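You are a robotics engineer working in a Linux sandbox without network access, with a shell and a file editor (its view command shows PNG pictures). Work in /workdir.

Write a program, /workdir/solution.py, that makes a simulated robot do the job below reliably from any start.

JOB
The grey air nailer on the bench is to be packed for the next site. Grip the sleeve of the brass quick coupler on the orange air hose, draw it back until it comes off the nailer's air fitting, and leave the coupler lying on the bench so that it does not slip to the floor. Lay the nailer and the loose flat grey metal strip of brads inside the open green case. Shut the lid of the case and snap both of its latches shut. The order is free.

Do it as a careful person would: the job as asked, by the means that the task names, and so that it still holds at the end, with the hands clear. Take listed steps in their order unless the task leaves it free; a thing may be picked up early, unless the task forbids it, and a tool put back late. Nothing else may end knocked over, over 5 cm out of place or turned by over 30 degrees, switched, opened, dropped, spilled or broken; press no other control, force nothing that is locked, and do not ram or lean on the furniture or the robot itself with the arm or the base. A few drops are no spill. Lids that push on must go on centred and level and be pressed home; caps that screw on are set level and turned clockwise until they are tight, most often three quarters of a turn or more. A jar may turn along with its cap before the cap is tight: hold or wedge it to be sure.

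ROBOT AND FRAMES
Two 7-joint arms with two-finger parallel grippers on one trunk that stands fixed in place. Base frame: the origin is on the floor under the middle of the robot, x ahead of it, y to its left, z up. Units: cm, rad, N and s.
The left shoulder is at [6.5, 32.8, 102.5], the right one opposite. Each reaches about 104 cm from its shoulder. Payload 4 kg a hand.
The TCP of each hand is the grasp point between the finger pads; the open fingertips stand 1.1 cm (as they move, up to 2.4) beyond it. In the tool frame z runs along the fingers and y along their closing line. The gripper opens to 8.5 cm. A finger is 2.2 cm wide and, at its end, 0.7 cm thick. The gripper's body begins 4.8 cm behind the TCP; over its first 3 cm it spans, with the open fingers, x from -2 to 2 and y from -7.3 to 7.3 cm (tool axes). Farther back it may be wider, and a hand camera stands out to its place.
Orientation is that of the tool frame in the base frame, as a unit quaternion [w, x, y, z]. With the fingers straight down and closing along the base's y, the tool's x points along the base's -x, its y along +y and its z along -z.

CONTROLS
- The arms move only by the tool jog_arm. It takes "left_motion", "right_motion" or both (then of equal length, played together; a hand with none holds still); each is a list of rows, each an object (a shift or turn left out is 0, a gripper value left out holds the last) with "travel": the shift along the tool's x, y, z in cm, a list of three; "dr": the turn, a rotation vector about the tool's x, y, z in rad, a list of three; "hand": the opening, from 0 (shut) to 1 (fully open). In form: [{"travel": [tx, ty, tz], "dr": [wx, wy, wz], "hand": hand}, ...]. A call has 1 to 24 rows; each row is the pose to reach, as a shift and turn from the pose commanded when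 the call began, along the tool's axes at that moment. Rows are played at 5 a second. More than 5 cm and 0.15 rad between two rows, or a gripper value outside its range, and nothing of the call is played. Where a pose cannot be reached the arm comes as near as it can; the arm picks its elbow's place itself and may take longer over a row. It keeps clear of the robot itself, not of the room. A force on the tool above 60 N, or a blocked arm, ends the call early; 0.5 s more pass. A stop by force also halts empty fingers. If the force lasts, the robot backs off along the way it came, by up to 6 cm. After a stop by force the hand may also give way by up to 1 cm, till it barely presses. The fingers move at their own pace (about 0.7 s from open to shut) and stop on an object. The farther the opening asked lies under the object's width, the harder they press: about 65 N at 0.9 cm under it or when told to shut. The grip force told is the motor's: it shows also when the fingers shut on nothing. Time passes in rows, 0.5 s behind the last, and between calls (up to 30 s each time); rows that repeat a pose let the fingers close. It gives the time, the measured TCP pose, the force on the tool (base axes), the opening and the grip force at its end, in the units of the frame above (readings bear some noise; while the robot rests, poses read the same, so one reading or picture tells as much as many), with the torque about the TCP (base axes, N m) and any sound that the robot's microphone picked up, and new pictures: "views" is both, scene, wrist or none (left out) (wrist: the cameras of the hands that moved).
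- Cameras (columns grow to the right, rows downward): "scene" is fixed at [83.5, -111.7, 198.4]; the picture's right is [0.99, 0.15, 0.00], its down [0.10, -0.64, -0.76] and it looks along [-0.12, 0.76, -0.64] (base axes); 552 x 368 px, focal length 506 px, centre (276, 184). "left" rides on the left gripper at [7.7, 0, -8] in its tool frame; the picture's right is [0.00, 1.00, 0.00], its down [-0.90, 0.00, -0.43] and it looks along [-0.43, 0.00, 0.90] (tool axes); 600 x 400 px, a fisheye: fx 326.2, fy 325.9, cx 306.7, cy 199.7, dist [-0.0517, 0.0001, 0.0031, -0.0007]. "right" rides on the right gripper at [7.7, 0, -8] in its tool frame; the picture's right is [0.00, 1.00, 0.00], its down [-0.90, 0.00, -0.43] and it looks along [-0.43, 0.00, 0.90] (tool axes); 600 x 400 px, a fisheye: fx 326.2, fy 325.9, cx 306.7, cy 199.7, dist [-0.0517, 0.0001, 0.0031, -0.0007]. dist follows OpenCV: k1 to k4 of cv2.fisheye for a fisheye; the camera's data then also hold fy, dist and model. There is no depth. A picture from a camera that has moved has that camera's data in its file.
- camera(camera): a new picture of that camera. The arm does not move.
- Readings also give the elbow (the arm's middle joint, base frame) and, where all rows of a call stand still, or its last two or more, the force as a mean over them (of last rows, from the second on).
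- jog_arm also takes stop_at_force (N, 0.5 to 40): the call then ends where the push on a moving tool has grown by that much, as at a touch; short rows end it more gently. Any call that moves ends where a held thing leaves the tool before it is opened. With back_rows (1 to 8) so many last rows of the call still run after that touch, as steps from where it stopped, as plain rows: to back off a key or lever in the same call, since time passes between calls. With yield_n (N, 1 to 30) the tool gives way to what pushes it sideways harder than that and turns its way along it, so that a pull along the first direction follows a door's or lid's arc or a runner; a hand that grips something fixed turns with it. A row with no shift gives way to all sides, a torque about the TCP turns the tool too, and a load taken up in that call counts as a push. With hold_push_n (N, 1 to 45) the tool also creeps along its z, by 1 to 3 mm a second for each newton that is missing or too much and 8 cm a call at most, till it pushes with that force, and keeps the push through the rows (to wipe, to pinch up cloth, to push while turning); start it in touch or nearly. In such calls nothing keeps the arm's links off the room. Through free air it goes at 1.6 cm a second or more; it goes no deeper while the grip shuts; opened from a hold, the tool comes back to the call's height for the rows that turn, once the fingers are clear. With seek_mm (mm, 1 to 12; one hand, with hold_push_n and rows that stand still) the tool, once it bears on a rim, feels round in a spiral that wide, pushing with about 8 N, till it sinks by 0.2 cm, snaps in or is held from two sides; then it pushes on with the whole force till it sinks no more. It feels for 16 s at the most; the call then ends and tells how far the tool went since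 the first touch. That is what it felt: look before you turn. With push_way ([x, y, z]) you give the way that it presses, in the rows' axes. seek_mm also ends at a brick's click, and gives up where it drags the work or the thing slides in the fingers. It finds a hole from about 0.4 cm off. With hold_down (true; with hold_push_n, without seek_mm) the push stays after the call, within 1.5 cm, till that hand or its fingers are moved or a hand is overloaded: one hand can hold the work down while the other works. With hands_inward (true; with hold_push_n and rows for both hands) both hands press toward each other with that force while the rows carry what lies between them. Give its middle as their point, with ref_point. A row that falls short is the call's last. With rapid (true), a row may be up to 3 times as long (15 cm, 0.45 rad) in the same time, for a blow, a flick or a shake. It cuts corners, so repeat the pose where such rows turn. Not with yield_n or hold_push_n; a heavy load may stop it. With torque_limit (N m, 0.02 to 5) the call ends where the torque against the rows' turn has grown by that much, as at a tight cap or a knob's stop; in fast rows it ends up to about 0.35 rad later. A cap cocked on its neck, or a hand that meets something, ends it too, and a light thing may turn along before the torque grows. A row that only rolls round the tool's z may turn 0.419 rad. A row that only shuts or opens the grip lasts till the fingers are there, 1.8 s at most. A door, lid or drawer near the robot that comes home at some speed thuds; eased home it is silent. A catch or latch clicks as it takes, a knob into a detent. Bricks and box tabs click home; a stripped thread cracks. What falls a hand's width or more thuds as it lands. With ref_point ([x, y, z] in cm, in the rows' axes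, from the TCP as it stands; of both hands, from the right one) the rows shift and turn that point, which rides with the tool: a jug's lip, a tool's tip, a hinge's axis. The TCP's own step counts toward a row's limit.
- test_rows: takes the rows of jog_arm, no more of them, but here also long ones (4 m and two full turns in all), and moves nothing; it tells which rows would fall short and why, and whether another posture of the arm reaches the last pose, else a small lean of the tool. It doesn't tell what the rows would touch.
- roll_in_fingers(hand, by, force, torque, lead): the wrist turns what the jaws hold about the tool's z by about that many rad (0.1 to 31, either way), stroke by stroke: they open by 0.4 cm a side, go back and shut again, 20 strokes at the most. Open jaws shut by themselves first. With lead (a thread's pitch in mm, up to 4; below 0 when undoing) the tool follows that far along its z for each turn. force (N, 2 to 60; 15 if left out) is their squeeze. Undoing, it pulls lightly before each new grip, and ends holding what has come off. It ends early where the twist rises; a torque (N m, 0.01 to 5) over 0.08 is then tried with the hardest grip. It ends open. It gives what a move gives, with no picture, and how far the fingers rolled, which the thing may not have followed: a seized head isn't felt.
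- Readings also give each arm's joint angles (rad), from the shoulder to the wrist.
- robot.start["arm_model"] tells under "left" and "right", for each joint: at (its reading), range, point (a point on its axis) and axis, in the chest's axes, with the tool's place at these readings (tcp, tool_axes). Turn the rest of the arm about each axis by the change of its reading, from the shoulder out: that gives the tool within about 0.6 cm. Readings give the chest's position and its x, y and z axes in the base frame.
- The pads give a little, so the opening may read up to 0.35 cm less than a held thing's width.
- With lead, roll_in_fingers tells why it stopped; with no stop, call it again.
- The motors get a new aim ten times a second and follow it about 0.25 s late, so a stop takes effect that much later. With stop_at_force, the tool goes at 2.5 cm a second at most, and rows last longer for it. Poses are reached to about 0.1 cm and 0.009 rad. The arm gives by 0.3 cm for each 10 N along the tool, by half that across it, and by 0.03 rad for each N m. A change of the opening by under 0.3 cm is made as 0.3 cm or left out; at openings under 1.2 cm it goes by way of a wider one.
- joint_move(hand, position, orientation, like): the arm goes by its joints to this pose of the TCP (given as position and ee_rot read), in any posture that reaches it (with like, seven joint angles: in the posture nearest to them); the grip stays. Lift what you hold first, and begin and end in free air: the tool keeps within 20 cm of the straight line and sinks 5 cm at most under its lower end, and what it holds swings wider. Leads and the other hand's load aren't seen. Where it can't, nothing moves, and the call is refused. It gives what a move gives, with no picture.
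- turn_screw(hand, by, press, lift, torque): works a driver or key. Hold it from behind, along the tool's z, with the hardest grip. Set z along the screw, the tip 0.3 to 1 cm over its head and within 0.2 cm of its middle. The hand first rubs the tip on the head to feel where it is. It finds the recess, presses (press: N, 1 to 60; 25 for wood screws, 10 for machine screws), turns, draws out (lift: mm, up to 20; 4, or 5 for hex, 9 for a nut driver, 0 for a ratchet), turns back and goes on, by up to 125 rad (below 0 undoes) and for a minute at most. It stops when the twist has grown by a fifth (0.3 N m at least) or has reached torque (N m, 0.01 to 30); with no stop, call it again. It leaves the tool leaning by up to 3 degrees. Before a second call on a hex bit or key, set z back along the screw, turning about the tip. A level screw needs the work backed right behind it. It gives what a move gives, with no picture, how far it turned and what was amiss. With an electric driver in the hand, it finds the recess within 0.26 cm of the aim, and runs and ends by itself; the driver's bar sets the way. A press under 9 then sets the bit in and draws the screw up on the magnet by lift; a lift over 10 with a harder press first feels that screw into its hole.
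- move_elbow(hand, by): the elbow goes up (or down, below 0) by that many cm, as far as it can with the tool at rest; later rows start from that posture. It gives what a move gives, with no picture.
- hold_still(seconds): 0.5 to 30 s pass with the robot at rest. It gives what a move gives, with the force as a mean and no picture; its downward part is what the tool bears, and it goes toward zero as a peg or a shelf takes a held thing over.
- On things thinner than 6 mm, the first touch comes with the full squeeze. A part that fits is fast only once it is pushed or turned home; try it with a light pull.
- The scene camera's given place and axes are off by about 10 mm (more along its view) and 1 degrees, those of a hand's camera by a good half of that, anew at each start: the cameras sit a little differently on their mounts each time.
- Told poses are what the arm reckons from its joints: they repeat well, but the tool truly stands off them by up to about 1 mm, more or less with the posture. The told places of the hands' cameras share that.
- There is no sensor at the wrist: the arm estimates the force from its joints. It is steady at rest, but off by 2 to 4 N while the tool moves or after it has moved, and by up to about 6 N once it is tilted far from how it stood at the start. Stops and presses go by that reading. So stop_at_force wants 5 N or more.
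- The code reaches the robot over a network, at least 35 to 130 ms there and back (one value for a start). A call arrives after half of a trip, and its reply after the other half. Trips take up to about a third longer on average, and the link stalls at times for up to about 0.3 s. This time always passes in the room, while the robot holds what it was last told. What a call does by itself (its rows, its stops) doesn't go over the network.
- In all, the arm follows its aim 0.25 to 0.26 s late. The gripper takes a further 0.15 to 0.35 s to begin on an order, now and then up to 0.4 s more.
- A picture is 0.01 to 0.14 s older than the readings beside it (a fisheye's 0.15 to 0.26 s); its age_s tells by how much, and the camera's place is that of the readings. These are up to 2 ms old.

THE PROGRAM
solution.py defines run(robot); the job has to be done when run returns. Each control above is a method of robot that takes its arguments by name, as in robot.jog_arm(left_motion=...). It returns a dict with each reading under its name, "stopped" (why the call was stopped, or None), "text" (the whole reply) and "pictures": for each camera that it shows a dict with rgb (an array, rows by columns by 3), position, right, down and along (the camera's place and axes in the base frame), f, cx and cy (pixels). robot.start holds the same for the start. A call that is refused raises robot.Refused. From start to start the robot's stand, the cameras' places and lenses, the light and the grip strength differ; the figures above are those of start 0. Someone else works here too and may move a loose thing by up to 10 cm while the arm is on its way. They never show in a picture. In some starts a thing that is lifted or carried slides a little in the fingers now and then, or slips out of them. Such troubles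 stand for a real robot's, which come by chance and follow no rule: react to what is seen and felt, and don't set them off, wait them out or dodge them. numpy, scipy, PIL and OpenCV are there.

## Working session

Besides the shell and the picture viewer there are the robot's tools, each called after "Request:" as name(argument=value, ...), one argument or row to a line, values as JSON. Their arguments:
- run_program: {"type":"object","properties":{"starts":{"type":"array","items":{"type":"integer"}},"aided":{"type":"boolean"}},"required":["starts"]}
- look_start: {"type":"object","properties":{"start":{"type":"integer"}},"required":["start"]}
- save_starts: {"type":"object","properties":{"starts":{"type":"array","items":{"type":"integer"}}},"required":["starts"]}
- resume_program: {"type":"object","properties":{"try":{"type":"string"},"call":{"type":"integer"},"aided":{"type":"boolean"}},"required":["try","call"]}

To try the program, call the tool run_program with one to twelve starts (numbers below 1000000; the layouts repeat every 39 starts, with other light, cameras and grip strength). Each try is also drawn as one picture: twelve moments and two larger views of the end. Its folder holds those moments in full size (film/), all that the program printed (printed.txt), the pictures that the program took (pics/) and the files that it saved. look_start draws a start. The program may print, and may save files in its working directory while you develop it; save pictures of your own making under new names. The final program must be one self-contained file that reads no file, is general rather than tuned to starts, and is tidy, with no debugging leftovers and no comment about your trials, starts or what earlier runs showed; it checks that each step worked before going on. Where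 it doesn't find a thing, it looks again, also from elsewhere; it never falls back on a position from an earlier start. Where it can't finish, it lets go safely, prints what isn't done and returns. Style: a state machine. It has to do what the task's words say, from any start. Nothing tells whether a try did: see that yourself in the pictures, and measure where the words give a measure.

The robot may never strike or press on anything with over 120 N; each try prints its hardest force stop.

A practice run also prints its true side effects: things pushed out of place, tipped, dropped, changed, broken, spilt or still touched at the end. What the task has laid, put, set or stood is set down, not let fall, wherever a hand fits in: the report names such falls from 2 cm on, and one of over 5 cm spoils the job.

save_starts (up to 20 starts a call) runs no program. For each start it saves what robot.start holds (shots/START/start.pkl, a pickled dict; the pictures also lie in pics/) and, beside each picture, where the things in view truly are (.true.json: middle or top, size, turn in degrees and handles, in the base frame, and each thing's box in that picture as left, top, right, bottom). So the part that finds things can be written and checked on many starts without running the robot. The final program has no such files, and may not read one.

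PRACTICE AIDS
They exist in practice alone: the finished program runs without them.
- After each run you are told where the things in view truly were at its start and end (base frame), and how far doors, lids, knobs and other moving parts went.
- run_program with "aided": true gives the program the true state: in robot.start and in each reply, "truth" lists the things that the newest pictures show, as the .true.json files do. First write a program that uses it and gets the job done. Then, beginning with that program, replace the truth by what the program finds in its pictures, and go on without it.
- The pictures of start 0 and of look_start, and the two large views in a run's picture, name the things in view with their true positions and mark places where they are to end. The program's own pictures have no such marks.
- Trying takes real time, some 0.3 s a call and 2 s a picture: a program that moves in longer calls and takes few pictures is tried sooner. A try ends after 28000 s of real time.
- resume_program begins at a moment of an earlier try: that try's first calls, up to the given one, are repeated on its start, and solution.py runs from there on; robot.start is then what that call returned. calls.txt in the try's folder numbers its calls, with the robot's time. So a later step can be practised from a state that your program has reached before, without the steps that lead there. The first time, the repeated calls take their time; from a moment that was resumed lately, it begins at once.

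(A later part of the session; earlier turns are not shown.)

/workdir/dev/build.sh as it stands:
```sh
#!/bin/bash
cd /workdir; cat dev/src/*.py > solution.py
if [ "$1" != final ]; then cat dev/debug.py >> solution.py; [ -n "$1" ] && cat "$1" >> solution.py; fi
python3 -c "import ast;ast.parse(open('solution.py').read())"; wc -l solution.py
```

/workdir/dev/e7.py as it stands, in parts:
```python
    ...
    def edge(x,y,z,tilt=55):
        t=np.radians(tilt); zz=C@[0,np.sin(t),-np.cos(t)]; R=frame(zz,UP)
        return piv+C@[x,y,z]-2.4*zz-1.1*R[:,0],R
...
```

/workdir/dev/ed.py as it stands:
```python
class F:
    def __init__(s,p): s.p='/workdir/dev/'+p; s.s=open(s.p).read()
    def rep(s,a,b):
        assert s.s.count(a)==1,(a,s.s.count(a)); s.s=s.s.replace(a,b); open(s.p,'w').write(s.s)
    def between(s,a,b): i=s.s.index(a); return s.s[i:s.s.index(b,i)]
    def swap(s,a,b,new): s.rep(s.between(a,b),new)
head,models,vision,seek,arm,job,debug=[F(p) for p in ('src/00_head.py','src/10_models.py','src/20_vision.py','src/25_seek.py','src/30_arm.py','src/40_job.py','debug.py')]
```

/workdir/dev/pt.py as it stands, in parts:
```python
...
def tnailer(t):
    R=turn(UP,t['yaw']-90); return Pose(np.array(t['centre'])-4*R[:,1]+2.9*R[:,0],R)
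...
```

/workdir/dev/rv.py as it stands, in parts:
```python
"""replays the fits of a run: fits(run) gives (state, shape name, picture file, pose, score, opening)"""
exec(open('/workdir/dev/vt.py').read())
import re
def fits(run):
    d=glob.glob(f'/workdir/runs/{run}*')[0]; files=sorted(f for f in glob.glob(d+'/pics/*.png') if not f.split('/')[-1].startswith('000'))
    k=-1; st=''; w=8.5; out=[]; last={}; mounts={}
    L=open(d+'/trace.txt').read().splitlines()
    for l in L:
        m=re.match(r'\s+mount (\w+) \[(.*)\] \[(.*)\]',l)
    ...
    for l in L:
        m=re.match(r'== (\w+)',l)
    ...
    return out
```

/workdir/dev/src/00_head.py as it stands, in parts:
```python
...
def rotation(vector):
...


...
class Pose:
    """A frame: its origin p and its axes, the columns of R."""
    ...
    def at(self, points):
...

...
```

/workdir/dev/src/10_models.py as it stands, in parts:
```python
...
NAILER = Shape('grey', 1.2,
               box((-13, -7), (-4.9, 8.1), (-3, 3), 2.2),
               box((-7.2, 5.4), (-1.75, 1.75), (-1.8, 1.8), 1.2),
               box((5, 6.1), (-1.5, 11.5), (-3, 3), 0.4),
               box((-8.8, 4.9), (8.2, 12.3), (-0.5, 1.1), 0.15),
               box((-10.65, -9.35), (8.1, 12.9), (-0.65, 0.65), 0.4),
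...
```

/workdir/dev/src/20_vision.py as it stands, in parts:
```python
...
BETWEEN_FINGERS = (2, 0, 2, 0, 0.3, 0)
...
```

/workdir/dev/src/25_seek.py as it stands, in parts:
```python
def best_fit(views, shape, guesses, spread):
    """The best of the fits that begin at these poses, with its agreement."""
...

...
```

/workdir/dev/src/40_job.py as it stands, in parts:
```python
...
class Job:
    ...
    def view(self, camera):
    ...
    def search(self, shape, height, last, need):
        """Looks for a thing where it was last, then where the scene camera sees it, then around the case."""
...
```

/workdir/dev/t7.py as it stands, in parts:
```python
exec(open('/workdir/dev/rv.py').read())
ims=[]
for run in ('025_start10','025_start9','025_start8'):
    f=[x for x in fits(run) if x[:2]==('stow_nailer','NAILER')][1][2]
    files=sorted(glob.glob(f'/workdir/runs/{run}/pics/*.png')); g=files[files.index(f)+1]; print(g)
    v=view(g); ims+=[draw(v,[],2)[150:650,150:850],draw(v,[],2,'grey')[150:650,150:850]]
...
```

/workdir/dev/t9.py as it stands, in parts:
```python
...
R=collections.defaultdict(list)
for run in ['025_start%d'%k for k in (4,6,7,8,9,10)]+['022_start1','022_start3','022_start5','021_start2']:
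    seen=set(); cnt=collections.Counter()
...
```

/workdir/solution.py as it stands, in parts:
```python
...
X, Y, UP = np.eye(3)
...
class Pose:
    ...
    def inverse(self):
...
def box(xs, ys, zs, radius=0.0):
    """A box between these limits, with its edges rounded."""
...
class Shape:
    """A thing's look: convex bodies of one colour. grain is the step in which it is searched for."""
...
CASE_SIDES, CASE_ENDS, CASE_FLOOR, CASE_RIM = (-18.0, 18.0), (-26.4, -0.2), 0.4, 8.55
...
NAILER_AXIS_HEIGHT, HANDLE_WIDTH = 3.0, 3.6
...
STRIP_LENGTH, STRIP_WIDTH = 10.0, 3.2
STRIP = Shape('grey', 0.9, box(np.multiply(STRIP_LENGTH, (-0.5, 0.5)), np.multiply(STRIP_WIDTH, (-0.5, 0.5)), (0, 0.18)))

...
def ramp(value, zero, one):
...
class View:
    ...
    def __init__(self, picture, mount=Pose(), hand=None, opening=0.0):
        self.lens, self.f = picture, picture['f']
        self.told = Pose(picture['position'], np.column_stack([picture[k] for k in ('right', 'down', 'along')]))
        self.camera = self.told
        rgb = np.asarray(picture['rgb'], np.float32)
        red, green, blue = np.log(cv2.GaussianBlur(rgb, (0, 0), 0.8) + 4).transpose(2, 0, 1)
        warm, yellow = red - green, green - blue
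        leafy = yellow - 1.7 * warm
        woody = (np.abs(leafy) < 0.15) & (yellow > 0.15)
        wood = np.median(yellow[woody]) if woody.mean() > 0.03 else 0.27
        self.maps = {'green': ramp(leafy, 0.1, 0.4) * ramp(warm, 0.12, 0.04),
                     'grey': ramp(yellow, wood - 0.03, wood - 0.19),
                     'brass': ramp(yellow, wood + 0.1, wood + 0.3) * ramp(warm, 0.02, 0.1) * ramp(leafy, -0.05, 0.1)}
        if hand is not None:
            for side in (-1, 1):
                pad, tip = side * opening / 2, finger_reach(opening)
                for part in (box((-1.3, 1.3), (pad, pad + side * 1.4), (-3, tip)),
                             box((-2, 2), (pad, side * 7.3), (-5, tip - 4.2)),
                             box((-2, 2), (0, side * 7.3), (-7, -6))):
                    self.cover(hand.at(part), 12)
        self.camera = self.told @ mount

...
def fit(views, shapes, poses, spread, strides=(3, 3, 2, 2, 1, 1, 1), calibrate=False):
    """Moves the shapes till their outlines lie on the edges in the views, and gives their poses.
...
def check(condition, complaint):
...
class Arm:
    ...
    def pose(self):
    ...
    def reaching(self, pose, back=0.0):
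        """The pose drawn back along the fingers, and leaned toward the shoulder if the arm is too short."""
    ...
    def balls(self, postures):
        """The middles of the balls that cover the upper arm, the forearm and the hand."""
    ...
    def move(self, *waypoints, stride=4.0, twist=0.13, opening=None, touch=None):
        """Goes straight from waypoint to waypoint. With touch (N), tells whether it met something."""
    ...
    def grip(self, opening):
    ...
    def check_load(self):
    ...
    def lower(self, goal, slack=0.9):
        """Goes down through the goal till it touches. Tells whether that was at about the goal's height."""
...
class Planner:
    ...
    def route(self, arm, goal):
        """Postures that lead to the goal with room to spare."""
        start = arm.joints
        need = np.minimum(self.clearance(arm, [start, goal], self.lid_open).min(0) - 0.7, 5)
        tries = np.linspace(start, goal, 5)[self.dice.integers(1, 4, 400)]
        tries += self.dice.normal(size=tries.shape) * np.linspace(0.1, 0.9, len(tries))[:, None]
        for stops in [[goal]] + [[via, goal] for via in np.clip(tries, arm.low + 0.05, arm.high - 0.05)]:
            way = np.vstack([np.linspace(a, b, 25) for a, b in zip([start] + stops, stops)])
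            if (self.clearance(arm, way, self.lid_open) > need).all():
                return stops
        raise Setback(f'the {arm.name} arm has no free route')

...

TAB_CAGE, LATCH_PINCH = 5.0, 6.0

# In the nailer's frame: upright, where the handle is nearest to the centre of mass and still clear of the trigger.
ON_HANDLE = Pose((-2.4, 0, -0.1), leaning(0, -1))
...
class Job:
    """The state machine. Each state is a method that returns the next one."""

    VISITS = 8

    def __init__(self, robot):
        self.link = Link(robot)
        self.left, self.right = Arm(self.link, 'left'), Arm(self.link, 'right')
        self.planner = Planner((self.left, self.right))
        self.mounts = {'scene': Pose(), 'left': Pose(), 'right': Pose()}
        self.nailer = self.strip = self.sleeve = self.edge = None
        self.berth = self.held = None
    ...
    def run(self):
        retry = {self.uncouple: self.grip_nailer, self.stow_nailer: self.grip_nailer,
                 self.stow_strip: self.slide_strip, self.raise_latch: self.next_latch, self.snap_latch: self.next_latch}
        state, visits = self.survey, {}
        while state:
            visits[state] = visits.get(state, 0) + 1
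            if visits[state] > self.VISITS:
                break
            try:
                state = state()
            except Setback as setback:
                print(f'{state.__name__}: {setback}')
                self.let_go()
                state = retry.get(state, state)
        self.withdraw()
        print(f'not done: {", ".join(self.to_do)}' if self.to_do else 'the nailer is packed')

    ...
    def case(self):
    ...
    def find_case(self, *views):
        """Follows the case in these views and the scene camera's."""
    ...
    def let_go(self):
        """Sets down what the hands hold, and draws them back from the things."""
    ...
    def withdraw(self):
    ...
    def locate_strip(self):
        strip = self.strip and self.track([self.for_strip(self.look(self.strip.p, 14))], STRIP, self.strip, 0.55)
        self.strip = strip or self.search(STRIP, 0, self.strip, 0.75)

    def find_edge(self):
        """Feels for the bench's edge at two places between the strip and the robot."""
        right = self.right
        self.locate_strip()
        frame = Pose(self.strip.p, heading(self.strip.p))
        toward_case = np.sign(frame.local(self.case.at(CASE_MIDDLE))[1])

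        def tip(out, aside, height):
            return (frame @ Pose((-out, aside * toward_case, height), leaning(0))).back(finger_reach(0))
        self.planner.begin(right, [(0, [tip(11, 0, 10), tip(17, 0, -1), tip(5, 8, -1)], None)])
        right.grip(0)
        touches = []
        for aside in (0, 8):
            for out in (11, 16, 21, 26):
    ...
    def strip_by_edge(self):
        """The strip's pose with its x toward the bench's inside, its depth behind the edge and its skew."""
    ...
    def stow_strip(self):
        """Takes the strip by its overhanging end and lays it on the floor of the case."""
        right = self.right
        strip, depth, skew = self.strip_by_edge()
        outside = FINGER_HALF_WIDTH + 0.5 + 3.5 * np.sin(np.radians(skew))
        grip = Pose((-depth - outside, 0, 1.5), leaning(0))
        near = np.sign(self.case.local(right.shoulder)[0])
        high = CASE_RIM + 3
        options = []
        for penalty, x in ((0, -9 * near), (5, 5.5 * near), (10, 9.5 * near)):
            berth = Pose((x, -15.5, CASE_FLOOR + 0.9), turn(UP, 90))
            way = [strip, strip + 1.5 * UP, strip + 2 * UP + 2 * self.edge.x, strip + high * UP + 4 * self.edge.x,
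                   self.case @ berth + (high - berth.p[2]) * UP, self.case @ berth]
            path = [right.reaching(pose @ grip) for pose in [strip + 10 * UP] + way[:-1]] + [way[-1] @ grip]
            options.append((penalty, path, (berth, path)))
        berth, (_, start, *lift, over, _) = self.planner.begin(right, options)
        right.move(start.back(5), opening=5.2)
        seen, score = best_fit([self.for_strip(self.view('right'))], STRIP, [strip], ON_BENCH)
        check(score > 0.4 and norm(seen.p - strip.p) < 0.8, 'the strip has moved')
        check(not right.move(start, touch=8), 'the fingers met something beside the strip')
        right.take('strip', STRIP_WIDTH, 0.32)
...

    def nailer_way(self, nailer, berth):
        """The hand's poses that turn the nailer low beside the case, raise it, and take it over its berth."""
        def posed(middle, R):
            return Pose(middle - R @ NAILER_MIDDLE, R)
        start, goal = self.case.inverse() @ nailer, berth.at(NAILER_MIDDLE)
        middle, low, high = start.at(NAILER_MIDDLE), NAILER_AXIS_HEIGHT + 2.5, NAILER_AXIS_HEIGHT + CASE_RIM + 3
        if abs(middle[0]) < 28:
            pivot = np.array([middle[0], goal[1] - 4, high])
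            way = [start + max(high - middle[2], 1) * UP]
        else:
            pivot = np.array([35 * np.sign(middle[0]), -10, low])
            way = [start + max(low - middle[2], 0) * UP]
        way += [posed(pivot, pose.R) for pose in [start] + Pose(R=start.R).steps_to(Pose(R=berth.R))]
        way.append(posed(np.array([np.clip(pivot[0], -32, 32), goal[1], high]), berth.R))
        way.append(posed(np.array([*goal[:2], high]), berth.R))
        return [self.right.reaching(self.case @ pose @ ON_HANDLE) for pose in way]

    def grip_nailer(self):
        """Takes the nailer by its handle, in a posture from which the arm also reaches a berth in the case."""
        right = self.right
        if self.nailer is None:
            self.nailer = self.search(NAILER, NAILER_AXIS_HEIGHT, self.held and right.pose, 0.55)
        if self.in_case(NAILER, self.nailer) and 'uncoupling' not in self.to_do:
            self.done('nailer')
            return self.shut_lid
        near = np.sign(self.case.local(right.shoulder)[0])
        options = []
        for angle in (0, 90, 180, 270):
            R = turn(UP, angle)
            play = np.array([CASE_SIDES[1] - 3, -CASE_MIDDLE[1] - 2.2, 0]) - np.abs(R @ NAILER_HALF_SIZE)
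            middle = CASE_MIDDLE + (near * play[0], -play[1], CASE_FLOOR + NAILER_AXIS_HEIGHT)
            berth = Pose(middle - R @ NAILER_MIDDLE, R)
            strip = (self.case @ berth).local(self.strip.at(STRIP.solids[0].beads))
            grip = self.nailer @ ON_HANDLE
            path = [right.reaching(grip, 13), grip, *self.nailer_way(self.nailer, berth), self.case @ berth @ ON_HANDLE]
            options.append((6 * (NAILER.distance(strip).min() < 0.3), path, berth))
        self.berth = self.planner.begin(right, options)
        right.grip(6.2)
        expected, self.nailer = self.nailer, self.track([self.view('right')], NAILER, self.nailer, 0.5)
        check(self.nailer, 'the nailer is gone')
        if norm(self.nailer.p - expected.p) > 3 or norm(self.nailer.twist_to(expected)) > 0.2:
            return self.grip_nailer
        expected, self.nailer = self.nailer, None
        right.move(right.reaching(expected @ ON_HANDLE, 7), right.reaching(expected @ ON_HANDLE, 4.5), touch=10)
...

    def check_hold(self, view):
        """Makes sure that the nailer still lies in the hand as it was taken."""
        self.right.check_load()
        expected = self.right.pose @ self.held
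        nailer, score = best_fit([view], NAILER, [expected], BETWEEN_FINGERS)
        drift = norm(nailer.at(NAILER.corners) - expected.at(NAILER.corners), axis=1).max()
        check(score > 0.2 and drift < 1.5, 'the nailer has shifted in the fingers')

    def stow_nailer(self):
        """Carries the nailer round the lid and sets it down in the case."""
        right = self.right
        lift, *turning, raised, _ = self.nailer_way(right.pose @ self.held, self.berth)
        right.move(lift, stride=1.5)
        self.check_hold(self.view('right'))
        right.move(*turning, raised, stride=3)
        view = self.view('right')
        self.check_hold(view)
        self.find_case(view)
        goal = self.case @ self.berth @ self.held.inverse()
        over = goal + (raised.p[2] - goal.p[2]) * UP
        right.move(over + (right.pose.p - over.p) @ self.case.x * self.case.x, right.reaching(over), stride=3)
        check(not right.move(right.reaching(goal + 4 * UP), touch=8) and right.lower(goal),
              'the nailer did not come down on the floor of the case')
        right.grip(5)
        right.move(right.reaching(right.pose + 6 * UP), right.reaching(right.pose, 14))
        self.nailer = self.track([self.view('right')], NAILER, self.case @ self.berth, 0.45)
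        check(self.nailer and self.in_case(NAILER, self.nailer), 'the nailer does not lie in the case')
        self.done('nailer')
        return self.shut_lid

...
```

View /workdir/view/m.png

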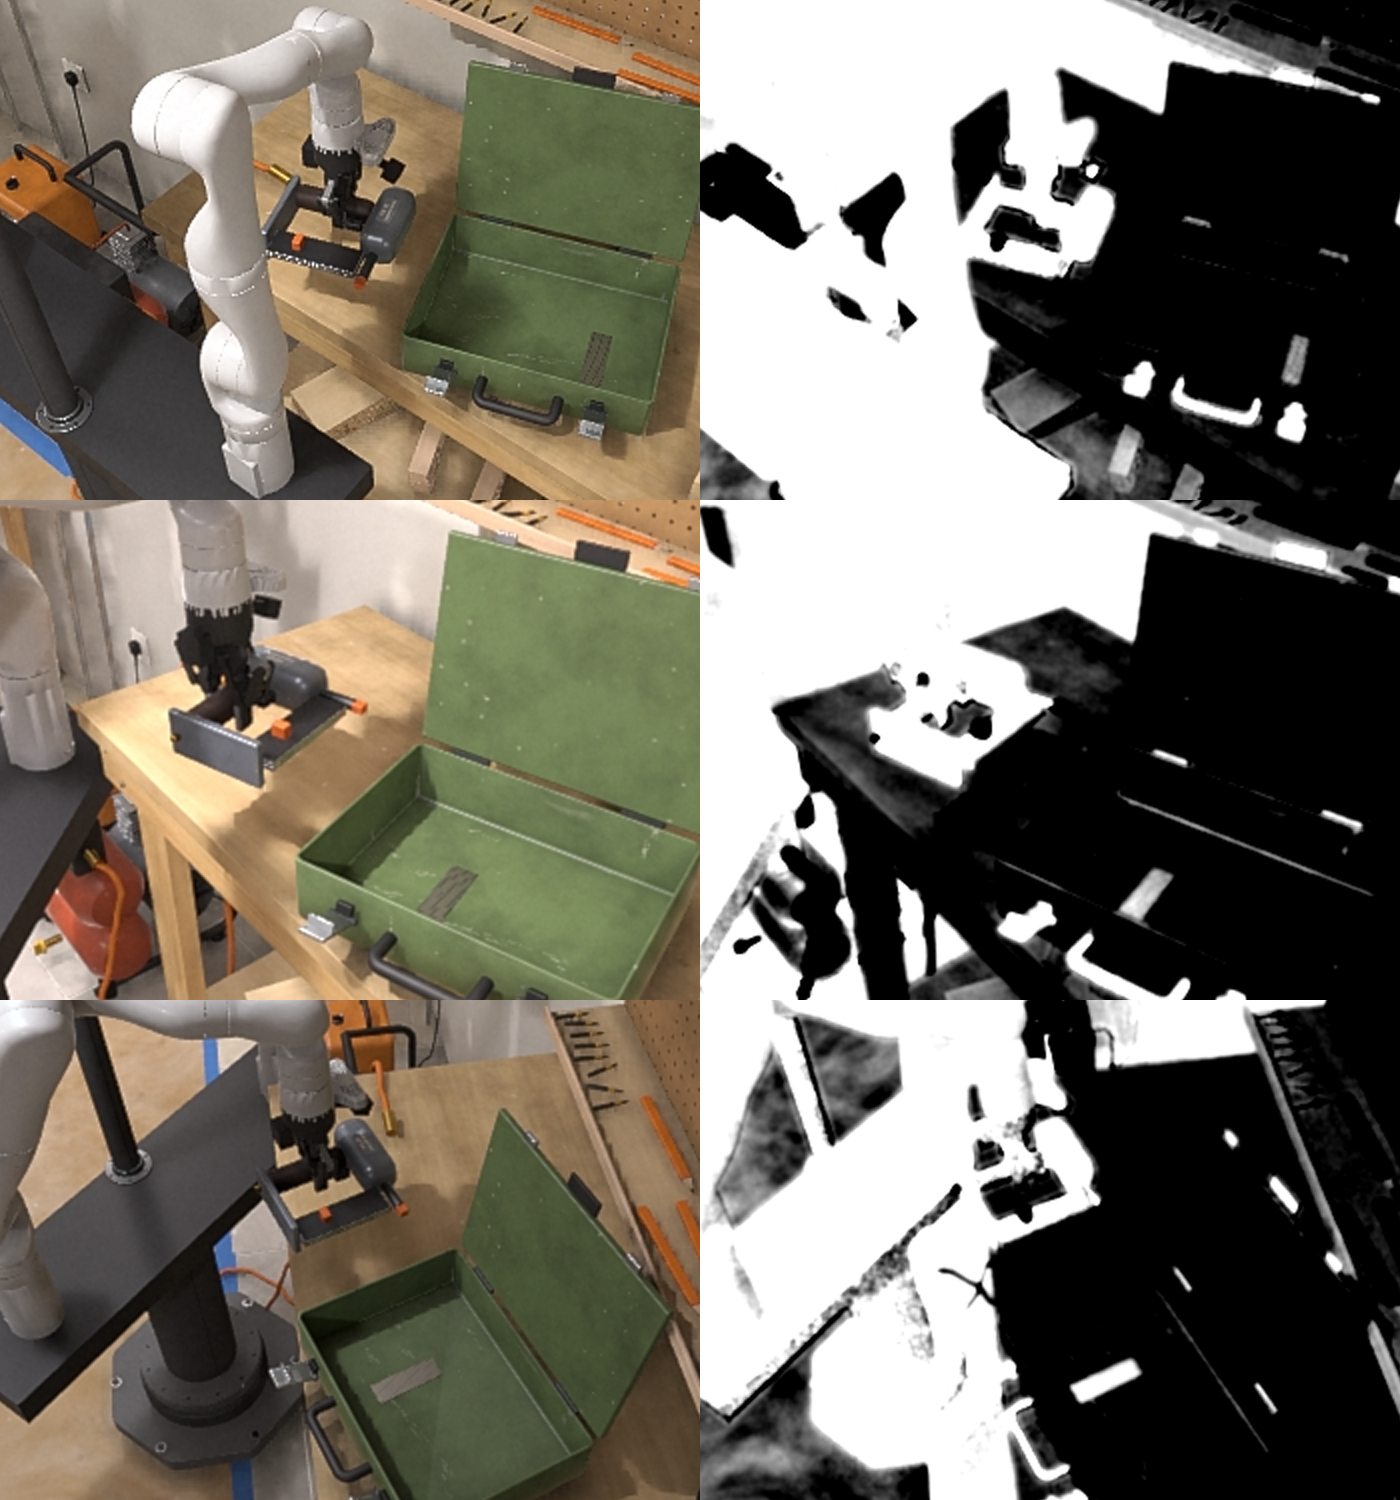

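```bash
cd /workdir; cat > dev/t10.py <<'EOF'
exec(open('/workdir/dev/rv.py').read())
rng=np.random.default_rng(0)
for run in ['025_start%d'%k for k in (4,6,7,8,9,10)]+['022_start1','022_start3','022_start5']:
    F=[x for x in fits(run) if x[:2]==('stow_nailer','NAILER')]
    _,_,f,po,sc,w,m=F[1]
    files=sorted(glob.glob(f'/workdir/runs/{run}/pics/*.png')); g=files[files.index(f)+1]
    if 'scene' not in g: continue
    T=open(f'/workdir/runs/{run}/trace.txt').read()
    mm=re.search(r'mount scene \[(.*)\] \[(.*)\]',T); ms=Pose(np.array(mm[1].split(),float),rotation(np.radians(np.array(mm[2].split(),float))))
    part=T[T.index('== stow_nailer'):]; part=part[:[x.start() for x in re.finditer('fit NAILER',part)][1]]
    t=re.findall(r'truth brad nailer \[(.*)\] (\S+) ',part)[-1]
    true=tnailer(dict(centre=[float(x) for x in t[0].split(',')],yaw=float(t[1])))
    S=view(g,ms); W=view(f,m,w)
    def dr(p): return norm(p.at(NAILER.corners)-true.at(NAILER.corners),axis=1).max()
    out=[]
    for off in ((0,0,0),(0,1.5,0),(1.5,0,0),(0,0,.2),(0,1,-.2)):
        g0=true@Pose((off[0],0,off[1]),rotation(off[2]*Y))
        p,s=best_fit([S],NAILER,[g0],BETWEEN_FINGERS); p2,s2=best_fit([S,W],NAILER,[p],BETWEEN_FINGERS)
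        out.append(f'{dr(g0):.1f}: {s:.2f} {dr(p):.1f} | {s2:.2f} {dr(p2):.1f}')
    print(run,'   '.join(out))
EOF
python3 dev/t10.py
```

```text
025_start4 0.0: 0.76 0.5 | 0.66 0.1   1.5: 0.76 0.5 | 0.66 0.1   1.5: 0.76 0.5 | 0.66 0.1   2.6: 0.76 0.5 | 0.66 0.1   2.3: 0.77 0.5 | 0.66 0.1
025_start6 0.0: 0.42 1.0 | 0.43 1.4   1.5: 0.43 0.9 | 0.42 1.4   1.5: 0.42 1.1 | 0.43 1.4   2.6: 0.43 1.1 | 0.43 1.4   2.3: 0.42 0.9 | 0.43 1.4
025_start7 0.0: 0.79 1.1 | 0.65 0.3   1.5: 0.79 1.0 | 0.67 0.3   1.5: 0.79 1.1 | 0.63 0.3   2.6: 0.79 1.1 | 0.67 0.3   2.3: 0.79 1.0 | 0.68 0.3
025_start8 0.0: 0.57 0.7 | 0.47 0.2   1.5: 0.56 0.7 | 0.47 0.2   1.5: 0.57 0.7 | 0.47 0.2   2.6: 0.57 0.7 | 0.48 0.2   2.3: 0.56 0.7 | 0.47 0.2
025_start9 0.0: 0.74 0.8 | 0.68 0.2   1.5: 0.74 0.8 | 0.67 0.2   1.5: 0.74 0.8 | 0.67 0.2   2.6: 0.74 0.8 | 0.67 0.2   2.3: 0.74 0.8 | 0.68 0.2
025_start10 0.0: 0.70 0.8 | 0.61 0.4   1.5: 0.69 0.8 | 0.61 0.4   1.5: 0.69 0.9 | 0.61 0.4   2.6: 0.70 0.8 | 0.61 0.4   2.3: 0.69 0.9 | 0.61 0.4
022_start1 0.0: 0.81 0.7 | 0.61 0.3   1.5: 0.81 0.7 | 0.61 0.3   1.5: 0.81 0.8 | 0.61 0.3   2.6: 0.81 0.7 | 0.61 0.3   2.3: 0.82 0.7 | 0.61 0.3
022_start3 0.0: 0.52 0.6 | 0.43 0.8   1.5: 0.54 0.6 | 0.43 0.8   1.5: 0.51 0.6 | 0.47 1.1   2.6: 0.51 0.6 | 0.42 0.9   2.3: 0.52 0.5 | 0.43 0.7
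022_start5 0.0: 0.48 0.7 | 0.45 0.4   1.5: 0.49 0.7 | 0.44 0.4   1.5: 0.48 0.8 | 0.45 0.4   2.6: 0.49 1.6 | 0.45 0.5   2.3: 0.49 0.6 | 0.44 0.4
```

```bash
cd /workdir; python3 - <<'EOF'
exec(open('/workdir/dev/ed.py').read())
vision.rep("""        wood = np.median(yellow[woody]) if woody.mean() > 0.03 else 0.27
""","""        wood, cast = np.median([yellow[woody], leafy[woody]], axis=1) if woody.mean() > 0.03 else (0.27, 0)
""")
vision.rep("""                     'brass':""","""                     'steel': ramp(yellow, wood + 0.02, wood - 0.18) * ramp(leafy, cast + 0.22, cast + 0.06),
                     'brass':""")
models.rep("STRIP = Shape('grey', 0.9, box(np.multiply(STRIP_LENGTH, (-0.5, 0.5)), np.multiply(STRIP_WIDTH, (-0.5, 0.5)), (0, 0.18)))",
"STRIP = Shape('steel', 0.9, box((-STRIP_LENGTH / 2, STRIP_LENGTH / 2), (-STRIP_WIDTH / 2, STRIP_WIDTH / 2), (0, 0.18)))")
arm.swap("        tries = np.linspace(start, goal, 5)","            way = np.vstack([np.linspace(a, b, 25)",
"""        vias = np.linspace(start, goal, 5)[self.dice.integers(1, 4, 400)]
        vias += self.dice.normal(size=vias.shape) * np.linspace(0.1, 0.9, len(vias))[:, None]
        vias = np.clip(vias, arm.low + 0.05, arm.high - 0.05)
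        detour = norm(arm.balls(vias)[:, None] - arm.balls([start, goal]), axis=-1).sum((1, 2))
        for stops in [[goal]] + [[via, goal] for via in vias[np.argsort(detour)]]:
""")
job.rep("VISITS = 8","VISITS = 12")
job.rep("""        self.withdraw()
        print(f'not done""","""        self.let_go()
        self.withdraw()
        print(f'not done""")
job.rep("self.search(STRIP, 0, self.strip, 0.75)","self.search(STRIP, 0, self.strip or self.right.pose, 0.75)")
job.rep("self.search(NAILER, NAILER_AXIS_HEIGHT, self.held and right.pose, 0.55)","self.search(NAILER, NAILER_AXIS_HEIGHT, right.pose, 0.55)")
job.rep("""        right = self.right
        strip, depth, skew = self.strip_by_edge()
        outside""","""        right = self.right
        self.find_case()
        strip, depth, skew = self.strip_by_edge()
        outside""")
job.rep("def nailer_way(self, nailer, berth):","def nailer_way(self, nailer, berth, grip):")
job.rep("self.case @ pose @ ON_HANDLE) for pose in way]","self.case @ pose @ grip) for pose in way]")
job.rep("""            grip = self.nailer @ ON_HANDLE
            path = [right.reaching(grip, 13), grip, *self.nailer_way(self.nailer, berth), self.case @ berth @ ON_HANDLE]
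""","""            grip, way = self.nailer @ ON_HANDLE, self.nailer_way(self.nailer, berth, ON_HANDLE)
            path = [right.reaching(grip, 13), grip, *way, self.case @ berth @ ON_HANDLE]
""")
job.swap("    def check_hold(self, view):","        right.grip(5)\n",'''    def follow_load(self, view):
        """Makes sure that the nailer still hangs about level, and notes how it lies in the hand if it has slid."""
        scene, expected = self.view('scene'), self.right.pose @ self.held
        self.right.check_load()
        nailer, score = best_fit([scene, view], NAILER, fit([scene], [NAILER], [expected], BETWEEN_FINGERS),
                                 BETWEEN_FINGERS)
        check(score > 0.25 and nailer.z @ UP > 0.98, 'the nailer hangs askew in the fingers')
        if norm(nailer.at(NAILER.corners) - expected.at(NAILER.corners), axis=1).max() > 1.5:
            self.held = self.right.pose.inverse() @ nailer

    def stow_nailer(self):
        """Carries the nailer round the lid and sets it down in the case."""
        right = self.right
        self.find_case()
        lift, *turning, raised, _ = self.nailer_way(right.pose @ self.held, self.berth, self.held.inverse())
        right.move(lift, stride=1.5)
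        right.move(*turning, raised, stride=3)
        view = self.view('right')
        self.follow_load(view)
        self.find_case(view)
        goal = self.case @ self.berth @ self.held.inverse()
        over = goal + CARRY_HEIGHT * UP
        right.move(right.reaching(over + (right.pose.p - over.p) @ self.case.x * self.case.x), right.reaching(over),
                   stride=3)
        if right.move(right.reaching(goal + 4 * UP), touch=8) or not right.lower(goal, 1.6):
            return self.stow_nailer
''')
job.rep("NAILER_AXIS_HEIGHT + CASE_RIM + 3","NAILER_AXIS_HEIGHT + CARRY_HEIGHT")
job.rep("""        high = CASE_RIM + 3
""","")
job.rep("""strip + high * UP + 4 * self.edge.x,
                   self.case @ berth + (high - berth.p[2]) * UP,""","""strip + CARRY_HEIGHT * UP + 4 * self.edge.x,
                   self.case @ berth + (CARRY_HEIGHT - berth.p[2]) * UP,""")
job.rep("TAB_CAGE, LATCH_PINCH = 5.0, 6.0\n","TAB_CAGE, LATCH_PINCH = 5.0, 6.0\nCARRY_HEIGHT = CASE_RIM + 3\n")
EOF
dev/build.sh; grep -n "def view" -A8 solution.py | head -20
```

```text
1257 solution.py
704:    def view(self, camera):
705-        self.link.call('hold_still', seconds=0.5)
706-        picture = self.link.call('camera', camera=camera)['pictures'][camera]
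707-        if camera == 'scene':
708-            return View(picture, self.mounts[camera])
709-        arm = getattr(self, camera)
710-        return View(picture, self.mounts[camera], arm.pose, arm.opening)
711-
712-    def look(self, spot, distance, rolls=(0, 45, -45, 90, -90), lean=0, arm=None):
```

```bash
cd /workdir; python3 - <<'EOF'
exec(open('/workdir/dev/ed.py').read())
job.swap("    def follow_load(self, view):","    def stow_nailer(self):",'''    def follow_load(self, view):
        """Makes sure that the nailer still sits square in the hand, and notes where it is if it has slid."""
        scene, hand = self.view('scene'), self.right.pose
        self.right.check_load()
        expected = hand @ self.held
        rough = fit([scene], [NAILER], [expected], BETWEEN_FINGERS)
        nailer, score = best_fit([scene, view], NAILER, rough, BETWEEN_FINGERS)
        check(score > 0.25 and nailer.z @ hand.z < -0.98, 'the nailer hangs askew in the fingers')
        if norm(nailer.at(NAILER.corners) - expected.at(NAILER.corners), axis=1).max() > 1.5:
            self.held = hand.inverse() @ nailer

''')
EOF
dev/build.sh
```

```text
1258 solution.py
```

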